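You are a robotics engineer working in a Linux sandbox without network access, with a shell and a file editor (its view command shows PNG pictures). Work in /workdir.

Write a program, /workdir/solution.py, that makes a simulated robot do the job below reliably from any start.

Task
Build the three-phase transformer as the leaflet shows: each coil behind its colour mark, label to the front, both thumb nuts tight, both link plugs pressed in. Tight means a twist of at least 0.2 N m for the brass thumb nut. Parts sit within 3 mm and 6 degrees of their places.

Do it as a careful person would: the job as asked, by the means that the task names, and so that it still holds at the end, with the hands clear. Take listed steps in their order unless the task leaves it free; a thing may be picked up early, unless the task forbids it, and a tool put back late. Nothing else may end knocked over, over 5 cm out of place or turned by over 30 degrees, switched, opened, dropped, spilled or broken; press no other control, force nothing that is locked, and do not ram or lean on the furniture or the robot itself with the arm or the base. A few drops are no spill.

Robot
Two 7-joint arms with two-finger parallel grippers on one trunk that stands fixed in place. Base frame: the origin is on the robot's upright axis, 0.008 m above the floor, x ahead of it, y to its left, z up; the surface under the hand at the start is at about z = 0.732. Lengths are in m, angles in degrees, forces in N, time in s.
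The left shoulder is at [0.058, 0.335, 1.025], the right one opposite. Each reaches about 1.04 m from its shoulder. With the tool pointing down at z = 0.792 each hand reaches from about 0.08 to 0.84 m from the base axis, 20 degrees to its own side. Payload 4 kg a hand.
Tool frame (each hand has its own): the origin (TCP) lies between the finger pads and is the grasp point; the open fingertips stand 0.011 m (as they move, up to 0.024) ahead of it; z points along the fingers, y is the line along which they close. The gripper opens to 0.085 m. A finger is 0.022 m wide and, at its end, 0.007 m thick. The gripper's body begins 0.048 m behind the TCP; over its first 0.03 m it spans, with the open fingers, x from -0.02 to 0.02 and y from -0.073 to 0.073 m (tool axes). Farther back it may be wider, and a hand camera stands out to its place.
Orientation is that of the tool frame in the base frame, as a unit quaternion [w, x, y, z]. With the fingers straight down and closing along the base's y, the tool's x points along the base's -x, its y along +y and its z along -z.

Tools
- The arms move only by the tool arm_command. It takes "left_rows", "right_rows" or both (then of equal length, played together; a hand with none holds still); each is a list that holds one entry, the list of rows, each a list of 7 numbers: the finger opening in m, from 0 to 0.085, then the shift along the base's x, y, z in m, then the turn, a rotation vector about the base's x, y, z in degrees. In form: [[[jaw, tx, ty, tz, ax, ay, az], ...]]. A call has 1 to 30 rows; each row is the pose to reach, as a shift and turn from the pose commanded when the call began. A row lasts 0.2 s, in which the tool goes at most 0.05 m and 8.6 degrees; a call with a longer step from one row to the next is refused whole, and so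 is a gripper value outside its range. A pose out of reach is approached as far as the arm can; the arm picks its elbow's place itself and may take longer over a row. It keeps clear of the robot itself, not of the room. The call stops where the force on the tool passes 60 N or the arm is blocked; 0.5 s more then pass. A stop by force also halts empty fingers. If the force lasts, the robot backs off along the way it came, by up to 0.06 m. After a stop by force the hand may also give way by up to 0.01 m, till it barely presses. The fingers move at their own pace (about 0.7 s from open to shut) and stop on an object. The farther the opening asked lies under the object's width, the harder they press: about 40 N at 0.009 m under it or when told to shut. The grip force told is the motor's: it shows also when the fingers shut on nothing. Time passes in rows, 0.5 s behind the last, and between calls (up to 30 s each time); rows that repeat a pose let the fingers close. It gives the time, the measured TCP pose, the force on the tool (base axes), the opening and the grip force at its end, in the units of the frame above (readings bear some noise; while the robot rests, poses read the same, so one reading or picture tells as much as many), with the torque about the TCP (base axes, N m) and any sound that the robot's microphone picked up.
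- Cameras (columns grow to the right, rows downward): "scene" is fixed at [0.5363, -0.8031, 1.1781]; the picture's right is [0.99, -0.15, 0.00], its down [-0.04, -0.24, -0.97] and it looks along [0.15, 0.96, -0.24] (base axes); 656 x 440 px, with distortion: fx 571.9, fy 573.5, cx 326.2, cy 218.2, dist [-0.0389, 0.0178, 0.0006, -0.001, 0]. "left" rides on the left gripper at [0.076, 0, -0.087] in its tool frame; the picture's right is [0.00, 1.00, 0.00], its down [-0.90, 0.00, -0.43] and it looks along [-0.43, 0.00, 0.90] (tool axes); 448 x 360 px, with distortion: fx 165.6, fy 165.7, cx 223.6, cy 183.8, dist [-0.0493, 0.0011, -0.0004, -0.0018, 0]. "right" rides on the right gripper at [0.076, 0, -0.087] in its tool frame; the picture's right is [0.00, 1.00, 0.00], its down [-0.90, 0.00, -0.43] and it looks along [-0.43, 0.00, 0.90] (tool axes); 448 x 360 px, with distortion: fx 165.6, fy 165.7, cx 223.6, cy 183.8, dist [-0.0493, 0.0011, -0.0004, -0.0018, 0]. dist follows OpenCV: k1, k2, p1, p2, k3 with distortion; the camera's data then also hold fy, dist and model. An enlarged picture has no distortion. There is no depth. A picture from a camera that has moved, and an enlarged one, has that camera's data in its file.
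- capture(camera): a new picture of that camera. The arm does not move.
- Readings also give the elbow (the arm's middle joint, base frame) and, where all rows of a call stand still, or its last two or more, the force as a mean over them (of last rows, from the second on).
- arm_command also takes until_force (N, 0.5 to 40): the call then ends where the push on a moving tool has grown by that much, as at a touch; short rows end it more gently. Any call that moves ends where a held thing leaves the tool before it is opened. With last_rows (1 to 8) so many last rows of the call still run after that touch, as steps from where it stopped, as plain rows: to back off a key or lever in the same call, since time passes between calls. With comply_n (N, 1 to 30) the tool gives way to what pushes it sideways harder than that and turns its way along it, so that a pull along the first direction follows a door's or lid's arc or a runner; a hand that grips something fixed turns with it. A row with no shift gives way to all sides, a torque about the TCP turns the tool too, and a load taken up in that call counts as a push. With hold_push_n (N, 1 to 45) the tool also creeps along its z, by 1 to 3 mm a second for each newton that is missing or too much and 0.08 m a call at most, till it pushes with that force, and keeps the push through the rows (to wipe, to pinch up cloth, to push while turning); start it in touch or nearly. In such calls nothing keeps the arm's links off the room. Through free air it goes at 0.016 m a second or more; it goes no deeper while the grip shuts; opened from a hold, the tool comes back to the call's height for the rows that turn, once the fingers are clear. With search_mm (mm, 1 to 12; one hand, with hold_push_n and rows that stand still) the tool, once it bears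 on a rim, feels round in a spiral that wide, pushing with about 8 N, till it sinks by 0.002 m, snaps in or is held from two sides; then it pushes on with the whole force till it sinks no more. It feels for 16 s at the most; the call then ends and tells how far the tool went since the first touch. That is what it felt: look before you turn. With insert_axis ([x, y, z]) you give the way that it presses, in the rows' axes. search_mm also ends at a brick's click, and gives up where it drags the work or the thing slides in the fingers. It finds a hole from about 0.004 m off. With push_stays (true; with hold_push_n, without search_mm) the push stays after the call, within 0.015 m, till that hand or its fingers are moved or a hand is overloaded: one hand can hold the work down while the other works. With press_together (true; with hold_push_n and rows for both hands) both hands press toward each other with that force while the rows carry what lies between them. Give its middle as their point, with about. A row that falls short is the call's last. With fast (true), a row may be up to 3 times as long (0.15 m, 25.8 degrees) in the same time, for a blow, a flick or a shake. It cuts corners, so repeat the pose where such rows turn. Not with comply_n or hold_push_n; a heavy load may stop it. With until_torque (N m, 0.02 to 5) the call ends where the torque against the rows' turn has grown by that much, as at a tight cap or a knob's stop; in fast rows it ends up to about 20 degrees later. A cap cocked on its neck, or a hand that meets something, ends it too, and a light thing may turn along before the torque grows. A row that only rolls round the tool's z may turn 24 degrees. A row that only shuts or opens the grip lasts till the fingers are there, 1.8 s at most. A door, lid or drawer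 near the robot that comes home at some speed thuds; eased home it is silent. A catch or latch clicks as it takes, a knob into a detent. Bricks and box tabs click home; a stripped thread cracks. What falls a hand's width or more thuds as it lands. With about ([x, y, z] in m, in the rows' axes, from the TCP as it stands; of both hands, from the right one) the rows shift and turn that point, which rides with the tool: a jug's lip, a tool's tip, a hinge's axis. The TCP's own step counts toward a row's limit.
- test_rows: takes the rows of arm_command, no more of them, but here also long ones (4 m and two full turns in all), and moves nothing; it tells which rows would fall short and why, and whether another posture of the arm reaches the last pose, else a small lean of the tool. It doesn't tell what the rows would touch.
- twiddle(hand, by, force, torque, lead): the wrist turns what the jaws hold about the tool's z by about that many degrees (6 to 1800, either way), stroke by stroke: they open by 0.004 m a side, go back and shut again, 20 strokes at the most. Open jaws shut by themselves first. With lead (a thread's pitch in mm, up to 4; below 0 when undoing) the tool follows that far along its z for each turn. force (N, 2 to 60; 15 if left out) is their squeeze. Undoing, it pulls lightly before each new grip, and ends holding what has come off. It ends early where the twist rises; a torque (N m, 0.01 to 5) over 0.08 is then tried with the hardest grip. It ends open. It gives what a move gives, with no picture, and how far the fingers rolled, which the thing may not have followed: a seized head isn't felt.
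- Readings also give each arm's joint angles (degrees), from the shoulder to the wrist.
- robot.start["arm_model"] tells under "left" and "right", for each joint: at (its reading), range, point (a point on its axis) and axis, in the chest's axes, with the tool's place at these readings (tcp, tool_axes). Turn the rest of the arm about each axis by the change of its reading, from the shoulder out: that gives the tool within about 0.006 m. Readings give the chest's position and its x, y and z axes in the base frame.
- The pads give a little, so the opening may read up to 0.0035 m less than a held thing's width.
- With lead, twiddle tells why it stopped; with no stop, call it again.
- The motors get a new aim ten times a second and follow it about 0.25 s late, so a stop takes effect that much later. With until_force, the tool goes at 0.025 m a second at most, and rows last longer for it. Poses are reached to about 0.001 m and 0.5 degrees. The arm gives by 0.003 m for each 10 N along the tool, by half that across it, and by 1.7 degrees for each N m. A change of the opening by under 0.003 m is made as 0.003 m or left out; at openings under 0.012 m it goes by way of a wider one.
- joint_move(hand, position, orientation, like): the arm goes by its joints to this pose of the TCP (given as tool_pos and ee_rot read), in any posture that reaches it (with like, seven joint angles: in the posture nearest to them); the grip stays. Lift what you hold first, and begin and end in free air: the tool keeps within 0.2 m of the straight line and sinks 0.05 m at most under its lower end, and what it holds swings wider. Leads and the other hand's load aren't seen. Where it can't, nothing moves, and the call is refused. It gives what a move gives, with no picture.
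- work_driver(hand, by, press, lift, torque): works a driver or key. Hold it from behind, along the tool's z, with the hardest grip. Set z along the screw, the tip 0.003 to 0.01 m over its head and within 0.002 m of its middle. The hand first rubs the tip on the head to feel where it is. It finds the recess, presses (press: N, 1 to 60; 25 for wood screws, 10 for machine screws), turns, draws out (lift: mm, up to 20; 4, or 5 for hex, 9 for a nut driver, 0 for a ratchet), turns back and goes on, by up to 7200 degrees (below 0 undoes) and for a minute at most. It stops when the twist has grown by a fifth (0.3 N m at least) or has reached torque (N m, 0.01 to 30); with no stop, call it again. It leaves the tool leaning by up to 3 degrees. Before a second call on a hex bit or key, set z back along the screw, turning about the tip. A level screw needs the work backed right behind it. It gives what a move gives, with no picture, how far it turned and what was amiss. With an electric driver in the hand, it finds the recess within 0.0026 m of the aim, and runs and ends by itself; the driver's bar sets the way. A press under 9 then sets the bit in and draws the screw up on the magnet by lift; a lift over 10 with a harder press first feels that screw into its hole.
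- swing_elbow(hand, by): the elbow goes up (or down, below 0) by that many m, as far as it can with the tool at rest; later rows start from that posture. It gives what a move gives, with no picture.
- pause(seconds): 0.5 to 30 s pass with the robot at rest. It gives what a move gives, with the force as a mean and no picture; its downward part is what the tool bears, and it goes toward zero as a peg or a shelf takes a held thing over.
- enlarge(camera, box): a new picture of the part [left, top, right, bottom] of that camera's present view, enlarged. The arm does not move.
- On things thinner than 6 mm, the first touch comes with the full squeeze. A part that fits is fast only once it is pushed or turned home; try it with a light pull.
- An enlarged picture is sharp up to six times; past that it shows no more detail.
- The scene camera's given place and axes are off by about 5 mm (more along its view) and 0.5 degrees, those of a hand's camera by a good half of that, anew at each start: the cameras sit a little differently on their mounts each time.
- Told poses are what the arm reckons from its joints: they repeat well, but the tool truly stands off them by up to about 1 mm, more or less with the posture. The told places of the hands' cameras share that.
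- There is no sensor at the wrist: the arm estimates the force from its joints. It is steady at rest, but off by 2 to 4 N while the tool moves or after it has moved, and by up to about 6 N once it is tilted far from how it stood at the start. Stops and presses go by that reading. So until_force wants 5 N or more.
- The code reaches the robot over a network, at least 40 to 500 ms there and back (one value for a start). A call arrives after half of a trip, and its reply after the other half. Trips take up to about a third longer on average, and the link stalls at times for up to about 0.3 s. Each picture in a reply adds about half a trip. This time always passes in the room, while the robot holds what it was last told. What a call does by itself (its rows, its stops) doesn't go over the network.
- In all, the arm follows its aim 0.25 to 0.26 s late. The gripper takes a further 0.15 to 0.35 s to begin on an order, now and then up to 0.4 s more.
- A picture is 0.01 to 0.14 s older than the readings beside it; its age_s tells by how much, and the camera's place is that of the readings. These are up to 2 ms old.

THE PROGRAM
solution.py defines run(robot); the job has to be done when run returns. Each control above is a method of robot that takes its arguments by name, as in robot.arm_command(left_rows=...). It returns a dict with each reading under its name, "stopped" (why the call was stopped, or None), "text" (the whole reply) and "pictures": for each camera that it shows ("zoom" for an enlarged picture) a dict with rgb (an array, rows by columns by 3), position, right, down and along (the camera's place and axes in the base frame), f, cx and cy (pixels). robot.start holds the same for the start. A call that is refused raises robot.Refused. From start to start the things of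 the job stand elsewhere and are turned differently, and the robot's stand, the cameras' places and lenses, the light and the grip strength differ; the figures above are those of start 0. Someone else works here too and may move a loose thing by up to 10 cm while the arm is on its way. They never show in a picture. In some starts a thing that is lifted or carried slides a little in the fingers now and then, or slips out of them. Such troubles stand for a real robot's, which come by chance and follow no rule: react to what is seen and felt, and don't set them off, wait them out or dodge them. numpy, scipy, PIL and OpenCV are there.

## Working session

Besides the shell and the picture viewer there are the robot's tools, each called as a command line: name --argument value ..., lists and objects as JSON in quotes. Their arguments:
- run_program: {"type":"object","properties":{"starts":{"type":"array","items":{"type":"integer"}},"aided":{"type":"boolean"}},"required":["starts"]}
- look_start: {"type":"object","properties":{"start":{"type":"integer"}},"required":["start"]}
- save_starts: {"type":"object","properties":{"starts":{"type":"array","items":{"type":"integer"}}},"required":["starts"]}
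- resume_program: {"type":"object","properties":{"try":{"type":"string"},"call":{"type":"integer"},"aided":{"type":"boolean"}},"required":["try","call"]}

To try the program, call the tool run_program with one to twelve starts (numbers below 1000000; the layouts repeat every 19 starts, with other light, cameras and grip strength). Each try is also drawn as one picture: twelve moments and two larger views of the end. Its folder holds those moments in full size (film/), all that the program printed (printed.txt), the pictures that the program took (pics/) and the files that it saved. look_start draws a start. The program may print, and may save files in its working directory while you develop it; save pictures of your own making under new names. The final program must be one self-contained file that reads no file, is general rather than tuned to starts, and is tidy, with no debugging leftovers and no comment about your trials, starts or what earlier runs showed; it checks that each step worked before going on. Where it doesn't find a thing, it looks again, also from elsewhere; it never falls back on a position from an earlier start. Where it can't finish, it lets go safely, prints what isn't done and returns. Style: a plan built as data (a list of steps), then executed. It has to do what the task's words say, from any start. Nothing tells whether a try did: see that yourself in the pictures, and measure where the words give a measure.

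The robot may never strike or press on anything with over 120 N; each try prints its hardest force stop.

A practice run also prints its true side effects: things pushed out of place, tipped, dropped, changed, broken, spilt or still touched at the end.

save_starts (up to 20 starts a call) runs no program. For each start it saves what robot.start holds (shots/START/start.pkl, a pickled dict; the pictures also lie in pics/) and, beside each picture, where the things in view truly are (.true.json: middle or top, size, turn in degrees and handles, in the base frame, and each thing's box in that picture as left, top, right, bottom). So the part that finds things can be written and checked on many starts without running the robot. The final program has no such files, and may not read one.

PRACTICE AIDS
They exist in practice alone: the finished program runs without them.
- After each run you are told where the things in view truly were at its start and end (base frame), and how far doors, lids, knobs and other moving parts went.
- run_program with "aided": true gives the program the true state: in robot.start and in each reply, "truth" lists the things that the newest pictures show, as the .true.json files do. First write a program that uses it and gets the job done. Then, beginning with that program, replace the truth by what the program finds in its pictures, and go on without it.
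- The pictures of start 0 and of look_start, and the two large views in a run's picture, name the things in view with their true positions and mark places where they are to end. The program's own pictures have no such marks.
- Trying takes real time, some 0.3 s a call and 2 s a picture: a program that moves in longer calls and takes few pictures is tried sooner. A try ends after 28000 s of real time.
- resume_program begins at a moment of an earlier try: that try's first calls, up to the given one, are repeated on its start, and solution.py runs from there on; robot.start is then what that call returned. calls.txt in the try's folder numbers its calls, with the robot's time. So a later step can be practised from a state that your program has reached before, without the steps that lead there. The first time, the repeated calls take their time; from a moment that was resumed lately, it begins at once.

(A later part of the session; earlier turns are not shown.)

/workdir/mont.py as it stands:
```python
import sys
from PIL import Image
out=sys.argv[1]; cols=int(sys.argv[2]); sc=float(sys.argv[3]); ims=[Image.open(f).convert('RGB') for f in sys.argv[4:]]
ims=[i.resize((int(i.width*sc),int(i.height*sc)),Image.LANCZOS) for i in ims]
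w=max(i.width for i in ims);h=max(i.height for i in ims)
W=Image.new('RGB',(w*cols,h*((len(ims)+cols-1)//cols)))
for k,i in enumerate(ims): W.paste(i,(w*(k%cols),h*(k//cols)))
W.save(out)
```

```bash
cd /workdir && cat src/80_* dev.py
```

```text
# ---------------------------------------------------------------------------
# The steps of the leaflet
# ---------------------------------------------------------------------------

ATTEMPTS = 7
NUT_TORQUE = 0.4


@dataclasses.dataclass
class Look:
    """A step that only finds something."""

    text: str
    do: object


@dataclasses.dataclass(eq=False)
class Fit:
    """A step that brings one part to its seat."""

    text: str
    kind: Kind
    place: tuple        # of the part's underside in the base's frame, in mm
    mouth: float        # height of that underside where the part first meets its guides, in mm
    part: Part = None

    @property
    def seat(self):
        return pose(np.array(self.place) * MM)

    @property
    def entry(self):
        return (self.mouth + 4 - self.place[2]) * MM

    def sits(self, bench):
        """Whether the part, as last seen, is in its seat."""
        offset = inv(bench.base @ self.seat) @ self.part.frame
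        angle = min(apart(offset, way)[1] for way in self.kind.alike)
        return (norm(offset[:2, 3]) < 3.5 * MM and offset[2, 3] < 3 * MM
                and (tilt(offset) if self.kind is THUMB_NUT else angle) < 6)

    def lower(self, hand, seated, force=8):
        """Feels down toward the tool's seated pose; returns whether it got there."""
        hand.feel(shift(z=-0.003 - force * 0.5 * MM) @ seated, force)
        return hand.pose[2, 3] - seated[2, 3] < 2 * MM

    def insert(self, worker, seat):
        """Puts the held part in its seat and lets go; returns whether it is seen to sit there."""
        for _ in range(3):
            if self.lower(worker.hand, worker.line_up(seat, self.entry)):
                worker.release()
                return worker.sight(self.part, leeway(1.5, 1.5)) and self.sits(worker.bench)
        raise Setback(f"the {self.kind.name} doesn't go down to its seat")

    def do(self, worker):
        for _ in range(6):
            self.part = worker.find(self.kind, self.part)
            if self.part is None:
                raise Setback(f"no loose {self.kind.name} is in sight")
            if self.sits(worker.bench):
                break
            leg = plan_leg(worker.hands, worker.bench, self.part, self, worker.mishaps)
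            worker.pick(self.part, leg)
            if not leg.last:
                worker.set_down(leg.end)
            elif self.insert(worker, inv(worker.bench.base) @ leg.end):
                break
        else:
            raise Setback(f"the {self.kind.name} doesn't come to sit in its place")
        self.part.fitted = True


class PressIn(Fit):
    """A step that brings a plug to its sockets and presses it home."""

    def lower(self, hand, seated, force=40):
        super().lower(hand, seated, force)
        if "snap" not in hand.heard:
            touch = hand.pose
            pressing = shift(z=-0.015) @ touch
            hand.play(hand.route([pressing, pressing, pressing, touch, touch], 0.003))
        return "snap" in hand.heard


@dataclasses.dataclass(eq=False)
class Screw:
    """A step that turns a nut which is on its stud."""

    text: str
    fit: Fit

    def centre(self, worker):
        """Puts the open fingers round the nut, on its axis; returns how far it is above the bar."""
        hand, nut = worker.hand, self.fit.part
        nut.frame = pose(nut.frame[:3, 3])
        nut.fitted = worker.sight(nut, leeway((1, 1, 2), (1, 1, 3))) and self.fit.sits(worker.bench)
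        if not nut.fitted:
            raise Setback("the thumb nut isn't upright on its stud")
        tips = nut.frame[:3, 3] + (4 * MM + fingertip(0.026)) * UP
        hand.move(tool_pose(tips, lean_and_yaw(hand.pose)[1]), pace=0.008)
        return (inv(worker.bench.base) @ nut.frame)[2, 3] - BAR_TOP * MM

    def spin(self, worker, turns, **options):
        """Turns the nut on; returns why that ended early, or None."""
        nut = self.fit.part
        stopped = worker.hand.twiddle(turns, **options)
        nut.frame = shift(z=-worker.hand.reading["fingers rolled"] / 360 * PITCH * MM) @ nut.frame
        return stopped

    def do(self, worker):
        if not self.fit.part.fitted:
            self.fit.do(worker)
        above = self.fit.part.middle + 0.04 * UP
        hand = next((hand for hand in worker.hands if hand.reaches(tool_pose(above, 0))), worker.hand)
        worker.take_over(hand)
        hand.jaw = 0.026 + 2 * FINGER_GAP
        worker.travel(tool_pose(above, hand.bearing(above)))
        self.centre(worker)
        self.turn(worker)
        worker.release()


class RunDown(Screw):
    """Runs a nut down to just above the bar; any farther, and it would lever up the bar's other end."""

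    def turn(self, worker):
        gap = self.centre(worker)
        for _ in range(8):
            if gap < 1.2 * MM:
                return
            self.spin(worker, min((gap / MM - 0.8) / PITCH, 2))
            gap = self.centre(worker)
        raise Setback("the thumb nut doesn't run down")


class Tighten(Screw):
    """Turns a nut until it takes the full twist."""

    def turn(self, worker):
        for _ in range(3):
            tight = "torque asked" in str(self.spin(worker, 2, torque=NUT_TORQUE))
            if self.centre(worker) < 3 * MM and tight:
                return
        raise Setback("the thumb nut doesn't come tight on the bar")


def make_plan():
    """The leaflet's steps, in its order."""
    names = {-1: "left", 1: "right"}
    nuts = {side: Fit(f"put the {names[side]} thumb nut on its stud", THUMB_NUT,
                      (side * STUD_X, CORE_Y, THREAD_TOP), STUD_TOP) for side in SIDES}
    return [
        Look("find the transformer base", Worker.find_base),
        *[Fit(f"put the {colour} coil on its limb", COILS[colour], (x, CORE_Y, RAIL_TOP), LIMB_TOP)
          for colour, x in LIMB_X.items()],
        Fit("lay the yoke on the limbs", IRON_YOKE, (0, CORE_Y, LIMB_TOP), LIMB_TOP),
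        Fit("put the clamp bar over the yoke", CLAMP_BAR, (0, CORE_Y, BAR_TOP - BAR_HEIGHT), STUD_TOP - LIP),
        nuts[-1],
        RunDown("run the left thumb nut down", nuts[-1]),
        nuts[1],
        RunDown("run the right thumb nut down", nuts[1]),
        Tighten("tighten the right thumb nut", nuts[1]),
        Tighten("tighten the left thumb nut", nuts[-1]),
        Tighten("make sure that the right thumb nut is still tight", nuts[1]),
        Look("find the plugs' holder", Worker.find_holder),
        *[PressIn(f"press the {names[side]} link plug in", LINK_PLUG,
                  (side * SOCKET_X, SOCKET_Y, SOCKET_TOP - PIN_LENGTH), SOCKET_TOP) for side in SIDES],
    ]


def carry_out(worker, step, troubles):
    """Tries a step until it has worked; returns whether it did."""
    for attempt in range(ATTEMPTS):
        try:
            if attempt:
                worker.recover()
            step.do(worker)
            return True
        except troubles as trouble:
            print(f"Could not {step.text}: {trouble}")
    return False


def run(robot):
    worker, plan, troubles = Worker(robot), make_plan(), (Setback, robot.Refused)
    while plan and carry_out(worker, plan[0], troubles):
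        plan.pop(0)
    carry_out(worker, Look("take the hands clear", Worker.withdraw), troubles)
    print("Not done: " + "; ".join(step.text for step in plan) if plan else "The transformer is built.")
# ---- development harness (not part of the final program) ----
import pickle as _pk, traceback as _tb, time as _time
np.set_printoptions(precision=1, suppress=True, linewidth=220)
_LOG=[]; _S=dict(n=0,pic=0,truth={},t=0)
def _log(*a): _LOG.append(f"[{_S['n']} p{_S['pic']} t{_S['t']:.0f}] "+' '.join(str(x) for x in a)); open('log.txt','a').write(_LOG[-1]+'\n')
def _md(s): return np.r_[s[:3]*1e3,np.degrees(s[3:])]
class _Robot:
    def __init__(s,r): s.r=r; s.start=r.start; s.Refused=r.Refused
    def __getattr__(s,name):
        def call(**k):
            r=getattr(s.r,name)(**k); _S['n']+=1; _S['pic']+=len(r.get('pictures') or ()); _S['t']=r.get('time',_S['t'])
            for nm in {t['name'] for t in r.get('truth') or []}:
                if r.get('pictures'): _S['truth'][nm]=[t for t in r['truth'] if t['name']==nm]
            side=k.get('hand') or ('left' if 'left_rows' in k else 'right')
            extra={a:b for a,b in r.items() if a not in s.start and a not in('truth',) and 'allow' not in a and 'stop' not in a and not a.startswith(('left_','right_')) and name!='enlarge'}
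            opts={a:b for a,b in k.items() if 'rows' not in a}
            if name not in('enlarge','capture') and (opts and opts!={'until_force':8} or r.get('stopped') or extra):
                _log(' ',name,opts,'| stop:',str(r.get('stopped')).split('; the commanded')[0].replace('the force on the tool changed by as much as was asked','TOUCH').replace('stopped in ',''),'|',extra or '',np.array(r.get(side+'_tool_pos',0))*1e3,'F',r.get(side+'_contact_force'),'M',r.get(side+'_moment'),'w',r.get(side+'_grip_width'),r.get(side+'_grip_force'))
            if name=='twiddle' and r.get('stopped'): _log('   TEXT',[l for l in r['text'].split('\n') if not l.startswith(('left','right','chest','time'))])
            return r
        return call
def _vs(kind,frame):
    m=apply(frame,kind.shape.middle); ts=[t for nm,l in _S['truth'].items() if nm.endswith(kind.name) for t in l]
    if not ts: return f'at {m*1e3} yaw {heading(frame[:3,0]):.0f} tilt {tilt(frame):.0f}'
    t=min(ts,key=lambda t:norm(m-t['centre'])); return f"at {m*1e3} err {(m-t['centre'])*1e3} dyaw {wrap(heading(frame[:3,0])-t['yaw']):.0f} tilt {tilt(frame):.0f}/{t['tilt']}"
_KIND={id(k.shape):k for k in [*COILS.values(),IRON_YOKE,CLAMP_BAR,THUMB_NUT,LINK_PLUG,PLUG_HOLDER]}
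def _dump(tag,views,**k):
    _pk.dump(dict(views=[dict(rgb=v.rgb,focus=v.focus,centre=v.centre,size=v.size,told=v.told,opening=v.opening) for v in views],eye=dict(mount=views[0].eye.mount,correction=views[0].eye.correction,tint=views[0].eye.tint),truth=_S['truth'],**k),open(f"{tag}_{_S['n']:04d}_{len(_LOG)}.pkl",'wb'))
def _wrap(owner,name,after):
    f=owner[name] if isinstance(owner,dict) else getattr(owner,name)
    def g(*a,**k):
        t0=_time.process_time(); r=f(*a,**k); _S['dt']=_time.process_time()-t0; after(r,*a,**k); return r
    owner.__setitem__(name,g) if isinstance(owner,dict) else setattr(owner,name,g)
def _a(r,views,kind,spot,level,blockers,*a): _log('recognise',kind.name,f'{r[1]:.2f} col {colour_fit(views,kind.shape,r[0]):.2f}',_vs(kind,r[0])); _dump('rec',views,kind=kind.name,spot=spot,level=level,blockers=blockers,result=r)
_wrap(globals(),'recognise',_a)
def _a(r,views,shape,guess,slack,blockers):
    if any(f.name=='recognise' for f in _tb.extract_stack()): return
    k=_KIND[id(shape)]; T=inv(views[0].tool); _log('follow',k.name,f'{r[1]:.2f} col {colour_fit(views,shape,r[0]):.2f}','step(tool)',_md(step_between(T@guess@shift(*shape.middle),T@r[0]@shift(*shape.middle))),_vs(k,r[0])); _dump('fol',views,kind=k.name,guess=guess,slack=slack,blockers=blockers,result=r)
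_wrap(globals(),'follow',_a)
def _a(r,views,shape,guess,slack,blockers,*a,**k):
    if shape is BASE and not k: _log('   base',f'{r[1]:.2f}',np.round(_md(step_between(guess,r[0])),2).tolist())
_wrap(globals(),'fit_edges',_a)
_wrap(globals(),'fit_mount',lambda r,views,eye,base,b:_log('mount',eye.side,np.round(_md(step_between(np.eye(4),eye.correction)),2).tolist(),'base',r[:3,3]*1e3,round(heading(r[:3,0]),1),round(tilt(r),2)))
def _a(r,hands,bench,part,step,m):
    d=lambda T:f"lean {180-tilt(T):.0f} roll {wrap(lean_and_yaw(T)[1]-r.hand.bearing(T[:3,3])):.0f}"
    _log('leg',r.hand.side,'last' if r.last else f'via {r.end[:3,3]*1e3} tilt {tilt(r.end):.0f}','tips',apply(r.hold,(0,0,fingertip(r.width)))*1e3,'w',r.width,'| pick',d(r.start@r.hold),f'tipped {apart(r.start,part.frame)[1]:.0f}','| put',d(r.end@r.hold),f"{_S['dt']:.1f}s")
    k,c=bench.reliefs(); cv2.imwrite(f"relief_{_S['n']:04d}.png",np.uint8(np.clip(np.dstack([k.heights[::2,::2]*0+(k.heights[::2,::2]>0)*255,k.heights[::2,::2]*1800,np.sqrt(c.heights/.27)*255]),0,255))[::-1])
_wrap(globals(),'plan_leg',_a)
_wrap(Fit,'lower',lambda r,s,hand,seated,*a,**k:_log(f'lower gap {(hand.pose-seated)[2,3]*1e3:.1f}'))
_wrap(Screw,'centre',lambda r,*a:_log(f'nut gap {r*1e3:.1f}'))
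_wrap(Fit,'sits',lambda r,s,b:norm((inv(b.base@s.seat)@s.part.frame)[:3,3])<.02 and _log('sits',r,_md(step_between(np.eye(4),inv(b.base@s.seat)@s.part.frame))))
_wrap(Worker,'survey',lambda r,s:_log('survey'))
_wrap(Arm,'grip',lambda r,s,o:_log('grip',round(o*1e3,1),'->',round(s.opening*1e3,1),s.read('grip_force'),'F',s.force))
_co=carry_out
def carry_out(worker,step,*a):
    _log('=====',step.text); return _co(worker,step,*a)
_print=print
def print(*a): _log('PRINT',*a)
ONLY=None
_mp=make_plan
def make_plan():
    P=_mp()
    if not ONLY: return P
    def fake(s):
        def do(w):
            if isinstance(s,Fit) and s.kind is not THUMB_NUT and FAKE: w.bench.parts.append(Part(s.kind,w.bench.base@s.seat,True))
        return Look('skip',do)
    return [s if any(o in s.text for o in ONLY+('transformer base',)) else fake(s) for s in P]
_run=run
def run(robot):
    t0=_time.time()
    try: _run(_Robot(robot))
    except Exception: _log(_tb.format_exc())
    _print(_LOG[-1][-300:],'| setbacks',sum('Could not' in l for l in _LOG),'real',round(_time.time()-t0))
```

View /workdir/start0/pics/000_scene.png

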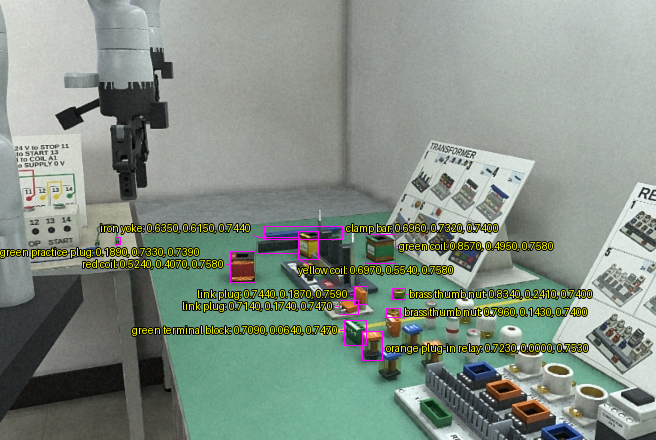

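```bash
cd /workdir && ls runs && cat ed.py lg.sh pp.sh lay.py && python3 lay.py 0 1 2 3 4 5 6 7 8 9 10 11 12 13 14 15 16 17 18 | cut -c1-400
```

```text
002_start1
003_start13
004_start13
006_start13
007_start0
007_start10
007_start11
007_start15
007_start18
007_start5
008_start10
009_start0
009_start11
009_start18
009_start5
011_start1
012_start2
013_start2
014_start2
015_start0
015_start11
015_start15
015_start5

def sub(f,a,b):
    f=__import__('glob').glob(f'src/{f}*')[0]; s=open(f).read(); assert s.count(a)==1,(f,a,s.count(a)); open(f,'w').write(s.replace(a,b))
def between(f,a,b,new):
    f=__import__('glob').glob(f'src/{f}*')[0]; s=open(f).read(); i=s.index(a); j=s.index(b,i) if b else len(s); open(f,'w').write(s[:i]+new+s[j:])
#!/bin/bash
# short log: drops poor recognitions and base fits
grep -vE "recognise [a-z ]+ (-|0\.[0-7])|    base |grip .* 0\.[0-9] F" runs/$1/log.txt | sed -E 's/ +/ /g; s/\[ /[/g; s/arm_command//; s/until_force/uf/; s/ \(left hand\)//; s/step\(tool\)/st/; s/ M \[.*//; s/recognise/rec/; s/follow/fol/; s/link plug/plug/; s/thumb nut/nut/; s/at \[[^]]*\] err/err/' | uniq | cut -c1-${2:-170}
#!/bin/bash
# pp.sh RUN cols scale n1 n2 ... (n = picture count from the log)
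r=$1; c=$2; s=$3; shift 3; fs=""
for n in "$@"; do fs="$fs $(ls -v runs/$r/pics/*zoom.png | sed -n ${n}p)"; done
python3 mont.py tmp/a.png $c $s $fs
import json,glob,numpy as np,sys,os
def things(s):
    T={}
    for f in glob.glob(f'shots/{s}/pics/*.true.json'):
        d=json.load(open(f))
        d=d if isinstance(d,list) else d.get('things',d)
        for t in d: T[(t['name'],tuple(t['centre']))]=t
    return list(T.values())
if __name__=='__main__':
  for s in map(int,sys.argv[1:]):
    T=things(s)
    print(s,s%19,min(t['foot_top_z'][0] for t in T if 'coil' in t['name']),' '.join(f"{t['name'].split()[0][:3]}{t['name'].split()[-1][:2]}({t['centre'][0]:.2f},{t['centre'][1]:.2f},{t['yaw']:.0f}{','+str(t['tilt']) if t['tilt'] else ''})" for t in sorted(T,key=lambda t:t['name']) if any(w in t['name'] for w in ['d coil','n coil','w coil','yoke','clamp bar','thumb','link','transformer base'])))
0 0 0.732 branu(0.83,0.24,-91) branu(0.80,0.14,-116) claba(0.70,0.73,-168) greco(0.86,0.49,-74) iroyo(0.64,0.61,14) linpl(0.71,0.17,113,90) linpl(0.74,0.19,-78) redco(0.52,0.41,-92) yelco(0.70,0.55,-66)
1 1 0.75 branu(0.62,0.07,151) branu(0.71,0.04,-89) claba(0.71,0.24,-95) greco(0.66,0.50,-124) iroyo(0.58,0.65,105) linpl(0.51,0.06,-87) linpl(0.56,0.06,-87) redco(0.46,0.42,-103) yelco(0.56,0.49,-94)
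2 2 0.736 branu(0.63,0.07,-95) branu(0.73,0.04,-76) claba(0.73,0.24,-110) greco(0.73,0.43,-131) iroyo(0.66,0.59,-33) linpl(0.54,0.08,-90) linpl(0.58,0.08,-90) redco(0.55,0.48,-109) traba(0.59,0.26,-90) yelco(0.64,0.48,94)
3 3 0.74 branu(0.69,0.17,-46) branu(0.70,0.04,-115) claba(0.75,0.32,-90) greco(0.64,0.48,3) iroyo(0.51,0.60,-158) linpl(0.51,0.03,-89) linpl(0.56,0.03,-89) redco(0.55,0.43,-65) traba(0.55,0.21,-89) yelco(0.68,0.32,-101)
4 4 0.732 branu(0.75,0.12,-179) branu(0.64,0.04,-77) claba(0.72,0.29,-90) greco(0.65,0.49,-143) iroyo(0.51,0.58,-137) linpl(0.53,0.07,-84) linpl(0.58,0.07,-84) redco(0.41,0.31,-75) traba(0.56,0.26,-84) yelco(0.57,0.45,-78)
5 5 0.746 branu(0.69,0.06,-96) branu(0.68,-0.01,-98) claba(0.71,0.20,-92) greco(0.76,0.36,-118) iroyo(0.79,0.46,-152) linpl(0.53,-0.01,-92) linpl(0.61,-0.01,54,102) redco(0.42,0.32,-52) traba(0.59,0.17,-92) yelco(0.65,0.37,-102)
6 6 0.74 branu(0.64,0.07,-79) branu(0.62,-0.03,-63) claba(0.74,0.21,63) greco(0.75,0.41,-119) iroyo(0.39,0.37,83) linpl(0.54,0.03,-88) linpl(0.58,0.03,-88) redco(0.47,0.42,-86) yelco(0.61,0.41,-88)
7 7 0.744 branu(0.66,0.10,-104) branu(0.74,0.09,-97) claba(0.71,0.23,99) greco(0.72,0.46,-67) iroyo(0.75,0.56,-168) linpl(0.53,0.07,-85) linpl(0.61,0.07,1,89) redco(0.43,0.36,-94) traba(0.57,0.26,-85) yelco(0.59,0.48,-91)
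8 8 0.735 branu(0.74,0.20,-116) branu(0.81,0.17,-47) claba(0.72,0.36,93) greco(0.74,0.53,-71) iroyo(0.44,0.66,159) linpl(0.58,0.14,-80) linpl(0.63,0.15,-80) redco(0.52,0.52,-102) traba(0.60,0.34,-80) yelco(0.60,0.56,-79)
9 9 0.747 branu(0.64,-0.00,-99) branu(0.75,0.03,-107) claba(0.69,0.14,-91) greco(0.72,0.36,-85) iroyo(0.70,0.50,13) linpl(0.52,0.02,-89) linpl(0.57,0.02,-89) redco(0.47,0.38,40) traba(0.57,0.20,-89) yelco(0.59,0.42,-78)
10 10 0.75 branu(0.71,-0.10,178) branu(0.75,-0.15,-76) claba(0.83,0.01,-120) greco(0.84,0.17,-106) iroyo(0.51,0.04,113) linpl(0.59,-0.09,-104) linpl(0.67,-0.12,-100,70) redco(0.52,0.18,-102) yelco(0.76,0.23,-94)
11 11 0.733 branu(0.67,0.26,-171) branu(0.77,0.22,-48) claba(0.72,0.37,-93) greco(0.68,0.61,135) iroyo(0.48,0.76,158) linpl(0.59,0.22,-78,90) linpl(0.61,0.22,-78) redco(0.37,0.53,-81) traba(0.57,0.40,-78) yelco(0.56,0.62,-79)
12 12 0.732 branu(0.70,0.11,-86) branu(0.77,0.07,153) claba(0.82,0.23,-63) greco(0.77,0.43,-27) iroyo(0.60,0.59,-146) linpl(0.60,0.11,-83) linpl(0.65,0.12,-83) redco(0.51,0.47,-71) traba(0.63,0.30,-83) yelco(0.63,0.47,-72)
13 13 0.737 branu(0.76,0.11,-107) branu(0.68,0.01,-81) claba(0.73,0.33,-63) greco(0.73,0.49,-77) iroyo(0.39,0.42,-38) linpl(0.55,0.06,-85) linpl(0.60,0.06,-85) redco(0.51,0.46,-93) traba(0.58,0.25,-85) yelco(0.59,0.46,-79)
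14 14 0.732 branu(0.81,0.30,-132) branu(0.82,0.19,-71) claba(0.83,0.46,110) greco(0.74,0.60,-158) iroyo(0.67,0.75,-31) linpl(0.68,0.18,69,90) linpl(0.71,0.20,-80) redco(0.55,0.53,12) traba(0.69,0.38,-80) yelco(0.67,0.58,-75)
15 15 0.738 branu(0.67,0.04,133) branu(0.76,0.07,-89) claba(0.77,0.23,85) greco(0.78,0.44,-77) iroyo(0.44,0.37,65) linpl(0.47,0.10,26,90) linpl(0.61,0.06,-89) redco(0.55,0.47,-20) traba(0.61,0.25,-89) yelco(0.64,0.48,-72)
16 16 0.734 branu(0.65,0.24,-93) branu(0.74,0.29,-136) claba(0.71,0.50,73) greco(0.70,0.67,-37) iroyo(0.42,0.69,-167) linpl(0.55,0.24,-79) linpl(0.59,0.25,-79) redco(0.37,0.49,-101) traba(0.56,0.43,-79) yelco(0.56,0.65,2)
17 17 0.75 branu(0.72,-0.04,-105) branu(0.75,-0.12,-74) claba(0.83,0.02,-99) greco(0.86,0.21,-60) iroyo(0.73,0.44,0) linpl(0.60,-0.04,-101) linpl(0.65,-0.06,-101) redco(0.60,0.32,-144) yelco(0.75,0.33,164)
18 18 0.749 branu(0.62,0.01,-82) branu(0.70,0.03,-104) claba(0.75,0.23,-79) greco(0.74,0.39,-74) iroyo(0.68,0.27,95) linpl(0.50,0.03,-87,98) linpl(0.57,0.04,-85) redco(0.41,0.28,-84) traba(0.56,0.22,-85) yelco(0.56,0.43,-95)
```

```bash
cd /workdir && for r in 015_start0 015_start5 015_start15; do echo == $r; ./lg.sh $r 200 | grep -E "uf': 40|lower|snap|sits|PRINT"; done; echo; ./lg.sh 015_start11 220 | tail -30
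```

```text
== 015_start0
[59 p27 t112]  {'uf': 40} | stop: None | {'heard': 'snap'} [646.6 382.7 792.7] F [-12.2, 0.8, 35.9]
[59 p27 t112] lower gap -0.8
[62 p28 t116] sits True [0.2 -0.3 0.6 -0.7 -0. -0.1]
[115 p51 t207]  {'uf': 40} | stop: None | {'heard': 'snap'} [644.3 326.8 789.1] F [-17.1, 1.6, 36.2]
[115 p51 t207] lower gap -1.0
[118 p52 t211] sits True [0.5 -0.5 0.2 0.2 -0.2 -180. ]
[121 p52 t219] PRINT The transformer is built.
== 015_start5
[69 p28 t152]  {'uf': 40} | stop: row 9: TOUCH | [526.3 200.4 813.2] F [0.3, 0.0, 1.4]
[69 p28 t152] lower gap 9.5
[74 p31 t157] PRINT Could not press the left plug in: the link plug has slid too far in the fingers
[112 p45 t240]  {'uf': 40} | stop: row 9: TOUCH | [517. 200.6 810.5] F [0.3, 0.7, -0.7]
[112 p45 t240] lower gap 8.0
[121 p51 t249] PRINT Could not press the left plug in: the link plug has slid too far in the fingers
[162 p61 t356] PRINT Could not press the left plug in: a move ended early (stopped in row 16: the held thing left the tool; the commanded pose is now the measured one)
[226 p85 t497]  {'uf': 40} | stop: row 10: TOUCH | {'heard': 'snap'} [519.4 199.7 803.2] F [-3.5, 2.0, 2.9]
[226 p85 t497] lower gap -1.3
[229 p86 t500] sits True [0.1 -0.4 0.4 -0.4 -0. -0. ]
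[259 p99 t558]  {'uf': 40} | stop: row 10: TOUCH | {'heard': 'snap'} [536.3 145. 801.7] F [-2.1, 0.0, 3.3]
[259 p99 t558] lower gap -0.0
[262 p100 t562] sits True [0.3 0.1 0.4 -0.2 0. 0. ]
[265 p100 t570] PRINT The transformer is built.
== 015_start15
[52 p23 t105]  {'uf': 40} | stop: row 10: TOUCH | {'heard': 'snap'} [544.5 274.2 796.3] F [0.6, 0.6, 0.8]
[52 p23 t105] lower gap -3.2
[55 p24 t108] sits True [0.5 -0.6 0.7 -0.7 2.9 179. ]
[116 p54 t221] PRINT Could not press the right plug in: no loose link plug is in sight
[164 p75 t310]  {'uf': 40} | stop: row 9: TOUCH | {'heard': 'snap'} [554.8 220.3 793.8] F [0.2, -0.8, 2.1]
[164 p75 t310] lower gap -0.8
[167 p76 t313] sits True [0.3 0.4 0.8 -0.1 -0.1 0. ]
[170 p76 t320] PRINT The transformer is built.

[136 p56 t283] grip 19.0 -> 30.8 47.9 F [0.1 -1.6 2.2]
[137 p56 t285]  {} | stop: row 6: the held thing left the tool | [344.4 350.4 804.1] F [0.9, 0.6, 0.1]
[137 p56 t285] PRINT Could not press the right plug in: a move ended early (stopped in row 6: the held thing left the tool; the commanded pose is now the measured one)
[143 p58 t293] rec plug 1.78 col 0.97 err [0.1 0.9 0.5] dyaw -0 tilt 90/90
[143 p58 t293] rec plug 1.78 col 0.97 err [0.1 0.9 0.5] dyaw 180 tilt 90/90
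[143 p58 t293] rec plug 1.78 col 0.97 err [0.1 0.9 0.5] dyaw -0 tilt 90/90
[143 p58 t293] leg right last tips [0. -1.7 24. ] w 0.031 | pick lean 30 roll -60 tipped 0 | put lean 60 roll 135 3.1s
[160 p64 t341] mount right [-2.23, 4.38, -1.31, 0.03, -0.24, -0.12] base [572.9 398.5 732.9] -78.2 0.15
[161 p64 t346]  {} | stop: None | {'right hand out of reach, approached as far as the arm can': 'row 5 (row 5: the arm would meet the other arm; short by 0.034 m and 1.0 degrees)'} [417.2 356.9 880.6] F [1.2, -1.0, 0.5]
[161 p64 t346] PRINT Could not press the right plug in: a move ended early (out of reach: row 5 (row 5: the arm would meet the other arm; short by 0.034 m and 1.0 degrees))
[164 p64 t353]  {} | stop: None | {'right hand out of reach, approached as far as the arm can': 'row 3 (row 3: the arm would meet the other arm; short by 0.032 m and 4.0 degrees)'} [417.1 349.1 941.1] F [0.7, -2.0, 0.5]
[164 p64 t353] PRINT Could not press the right plug in: a move ended early (out of reach: row 3 (row 3: the arm would meet the other arm; short by 0.032 m and 4.0 degrees))
[167 p64 t359]  {} | stop: None | {'right hand out of reach, approached as far as the arm can': 'row 3 (row 3: the arm would meet the other arm; short by 0.031 m and 4.0 degrees)'} [416.5 342.2 1001.6] F [-0.2, -0.5, 1.3
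[167 p64 t359] PRINT Could not press the right plug in: a move ended early (out of reach: row 3 (row 3: the arm would meet the other arm; short by 0.031 m and 4.0 degrees))
[167 p64 t359] ===== take the hands clear
[169 p64 t362]  {} | stop: None | {'right hand out of reach, approached as far as the arm can': 'row 1 (row 1: the arm would meet the other arm; short by 0.012 m and 0.0 degrees)'} [416.5 342.1 1001.2] F [0.1, -0.8, 0.5]
[169 p64 t362] PRINT Could not take the hands clear: a move ended early (out of reach: row 1 (row 1: the arm would meet the other arm; short by 0.012 m and 0.0 degrees))
[171 p64 t364]  {} | stop: None | {'right hand out of reach, approached as far as the arm can': 'row 1 (row 1: the arm would meet the other arm; short by 0.012 m and 0.0 degrees)'} [416.5 342.1 1001.2] F [0.1, -0.9, 0.5]
[171 p64 t364] PRINT Could not take the hands clear: a move ended early (out of reach: row 1 (row 1: the arm would meet the other arm; short by 0.012 m and 0.0 degrees))
[173 p64 t367]  {} | stop: None | {'right hand out of reach, approached as far as the arm can': 'row 1 (row 1: the arm would meet the other arm; short by 0.012 m and 0.0 degrees)'} [416.6 342.1 1001.2] F [0.0, -0.8, 0.5]
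[173 p64 t367] PRINT Could not take the hands clear: a move ended early (out of reach: row 1 (row 1: the arm would meet the other arm; short by 0.012 m and 0.0 degrees))
[175 p64 t369]  {} | stop: None | {'right hand out of reach, approached as far as the arm can': 'row 1 (row 1: the arm would meet the other arm; short by 0.012 m and 0.0 degrees)'} [416.5 342.1 1001.3] F [-0.1, -0.8, 0.5
[175 p64 t369] PRINT Could not take the hands clear: a move ended early (out of reach: row 1 (row 1: the arm would meet the other arm; short by 0.012 m and 0.0 degrees))
[177 p64 t371]  {} | stop: None | {'right hand out of reach, approached as far as the arm can': 'row 1 (row 1: the arm would meet the other arm; short by 0.012 m and 0.0 degrees)'} [416.6 342.1 1001.2] F [-0.1, -1.1, 0.5
[177 p64 t371] PRINT Could not take the hands clear: a move ended early (out of reach: row 1 (row 1: the arm would meet the other arm; short by 0.012 m and 0.0 degrees))
[179 p64 t373]  {} | stop: None | {'right hand out of reach, approached as far as the arm can': 'row 1 (row 1: the arm would meet the other arm; short by 0.012 m and 0.0 degrees)'} [416.5 342.1 1001.3] F [0.0, -0.8, 0.6]
[179 p64 t373] PRINT Could not take the hands clear: a move ended early (out of reach: row 1 (row 1: the arm would meet the other arm; short by 0.012 m and 0.0 degrees))
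[181 p64 t375]  {} | stop: None | {'right hand out of reach, approached as far as the arm can': 'row 1 (row 1: the arm would meet the other arm; short by 0.012 m and 0.0 degrees)'} [416.5 342.1 1001.3] F [-0.1, -0.9, 0.6
[181 p64 t375] PRINT Could not take the hands clear: a move ended early (out of reach: row 1 (row 1: the arm would meet the other arm; short by 0.012 m and 0.0 degrees))
[181 p64 t375] PRINT Not done: press the right plug in
```

```bash
cd /workdir && ./lg.sh 014_start2 220 | grep -A40 "left thumb nut" | head -70
```

```text
(no output)
```

```bash
cd /workdir && ./lg.sh 014_start2 260 | grep -A60 "== put the left nut" | head -70; grep -n "class Screw" -A75 src_v1/80*
```

```text
(no output)
```

```bash
cd /workdir && ./lg.sh 014_start2 260 | grep -E "=====|twiddle|nut" | head -60; ls src_v1; grep -n "twiddle" -B25 -A25 src_v1/7* | head -120
```

```text
[25 p12 t38] ===== the yellow coil on its limb
[48 p21 t84] ===== the green coil on its limb
[70 p30 t122] ===== the red coil on its limb
[92 p39 t161] ===== the yoke on the limbs
[115 p48 t197] ===== the clamp bar on the yoke
[138 p57 t238] ===== the left nut on its stud
[142 p59 t244] rec nut 1.60 col 0.95 err [1.7 0.5 -0.4] dyaw -52 tilt 0/0
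[144 p60 t255] fol nut 1.76 col 1.00 st [-0.5 0.9 -0. 0.1 0.2 -0. ] err [0.9 -0.1 -0.4] dyaw -52 tilt 0/0
[152 p62 t271] fol nut 1.61 col 0.80 st [0.3 0.3 0.1 0.1 -0. 0. ] err [1. 0.7 -0.2] dyaw -52 tilt 0/0
[156 p65 t274] fol nut 1.64 col 0.82 st [-0. 0. 0. 0.1 -0.1 -0. ] err [1. 0.9 0.1] dyaw -52 tilt 0/0
[160 p66 t328] twiddle {'hand': 'left', 'by': 720, 'lead': 1.25} | stop: None | {'fingers rolled': 720.0, 'strokes': 5} [607.6 359.2 891.7] F [2.1, -0.6, 0.6]
[161 p67 t328] fol nut 1.56 col 0.74 st [0.4 0.3 -0.3 0.3 0.6 -0. ] err [0.5 0.1 -0.2] dyaw -50 tilt 1/0
[163 p67 t388] twiddle {'hand': 'left', 'by': 720, 'lead': 1.25} | stop: None | {'fingers rolled': 720.0, 'strokes': 6} [608.1 358.9 889.4] F [1.5, -0.6, -0.2]
[164 p68 t388] fol nut 1.59 col 0.77 st [-0.1 -0.3 -0.5 0.4 0.5 -0. ] err [0.8 0.3 -0.1] dyaw -46 tilt 1/0
[166 p68 t438] twiddle {'hand': 'left', 'by': np.float64(648.5121509847344), 'lead': 1.25} | stop: None | {'fingers rolled': 648.0, 'strokes': 5} [608. 359.5 886.1] F [1.4, -1.2, 1.2]
[167 p69 t438] fol nut 1.67 col 0.83 st [-0.1 0.5 -0.5 -0.3 0.3 0. ] err [0.9 0.7 0.1] dyaw -116 tilt 0/0
[169 p69 t464] twiddle {'hand': 'left', 'by': np.float64(149.12791625610046), 'lead': 1.25} | stop: None | {'fingers rolled': 149.0, 'strokes': 3} [608. 359.1 887. ] F [1.5, 0.5, 0.5]
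[170 p70 t464] fol nut 1.55 col 0.72 st [0.1 0.1 -0.2 -0.2 0.3 0. ] err [0.7 0.8 0.8] dyaw 33 tilt 0/0
[173 p70 t469] ===== the right nut on its stud
[181 p74 t484] rec nut 1.56 col 0.90 err [1.5 0.6 -0.5] dyaw 47 tilt 0/0
[183 p75 t504] fol nut 1.74 col 0.99 st [-0.5 0.9 -0.2 0. 0.2 -0. ] err [0.6 0.1 -0.3] dyaw 47 tilt 0/0
[190 p77 t517] fol nut 1.76 col 0.90 st [0. 0.2 -0.3 -1.2 -2.7 0. ] err [1. 0.7 0.4] dyaw 47 tilt 3/4
[194 p80 t520] fol nut 1.74 col 0.91 st [0.1 0.1 -0.2 -0.5 0.3 -0. ] err [0.4 0.3 0.1] dyaw 47 tilt 0/1
[198 p81 t585] twiddle {'hand': 'left', 'by': 720, 'lead': 1.25} | stop: None | {'fingers rolled': 720.0, 'strokes': 5} [606.9 166.2 889. ] F [0.8, -1.2, 0.1]
[199 p82 t585] fol nut 1.77 col 0.99 st [0.1 0.1 -0.5 -0. 0.6 -0. ] err [0.3 0.2 0. ] dyaw 166 tilt 1/0
[201 p82 t646] twiddle {'hand': 'left', 'by': 720, 'lead': 1.25} | stop: None | {'fingers rolled': 720.0, 'strokes': 5} [606.6 164.7 887.4] F [2.3, -1.5, 0.2]
[202 p83 t646] fol nut 1.78 col 0.99 st [-0. -0.2 -0.7 0.2 0.5 0. ] err [0.5 0. 0.2] dyaw 166 tilt 1/0
[204 p83 t711] twiddle {'hand': 'left', 'by': np.float64(583.2590581841988), 'lead': 1.25} | stop: None | {'fingers rolled': 545.0, 'strokes': 6} [606.9 165. 888.5] F [1.9, -0.7, -0.1]
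[205 p84 t711] fol nut 1.73 col 0.96 st [-0.2 0.1 -0.4 0.2 0.4 0. ] err [0.5 0.1 0.5] dyaw 30 tilt 0/0
[208 p84 t715] ===== the right nut tight
[210 p85 t720] fol nut 1.68 col 0.89 st [0. 0.1 0.5 -0. 0.7 -0. ] err [0.5 -0. 0. ] dyaw 30 tilt 1/0
[212 p85 t750] twiddle {'hand': 'left', 'by': 720, 'lead': 1.25, 'torque': 0.35} | stop: the twist at the wrist rose to the torque asked for | {'fingers rolled': 190.0, 'strokes': 4} [606.9 164.9 885.1] F [2.5, -2.0, 0.3]
[213 p86 t750] fol nut 1.80 col 0.97 st [0. 0.1 0.1 0.2 0.8 -0. ] err [0.6 -0.2 -0. ] dyaw 167 tilt 1/0
[216 p86 t755] ===== the left nut tight
[218 p87 t758] fol nut 1.66 col 0.86 st [0.3 0.7 0.2 0.3 0.6 0. ] err [0.9 0.1 -0.4] dyaw 33 tilt 1/0
[220 p87 t786] twiddle {'hand': 'left', 'by': 720, 'lead': 1.25, 'torque': 0.35} | stop: the twist at the wrist rose to the torque asked for | {'fingers rolled': 78.0, 'strokes': 4} [607.8 359.5 884.9] F [2.4, -1.7, 1.0]
[221 p88 t786] fol nut 1.41 col 0.59 st [0. 0.3 -0.1 0.3 0.4 -0. ] err [0.7 0.1 -0.3] dyaw 33 tilt 1/0
[224 p88 t790] ===== the right nut tight
[226 p89 t794] fol nut 1.68 col 0.88 st [-0.3 0.1 0.5 -0.2 0.7 -0. ] err [0.4 -0.2 -0.5] dyaw 167 tilt 1/0
[228 p89 t809] twiddle {'hand': 'left', 'by': 720, 'lead': 1.25, 'torque': 0.35} | stop: the twist at the wrist rose to the torque asked for | {'fingers rolled': 1.0, 'strokes': 2} [606.5 165.1 885.2] F [1.4, -1.0, 1.3]
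[229 p90 t809] fol nut 1.79 col 0.96 st [0.1 -0.1 -0.5 0.1 0.7 -0. ] err [0.6 -0.2 -0. ] dyaw 167 tilt 1/0
[232 p90 t813] ===== the left plug pressed in
[263 p103 t868] ===== the right plug pressed in
00_head.py
10_geometry.py
20_shapes.py
30_arm.py
40_sight.py
45_parts.py
50_hand.py
60_bench.py
70_worker.py
80_plan.py
```

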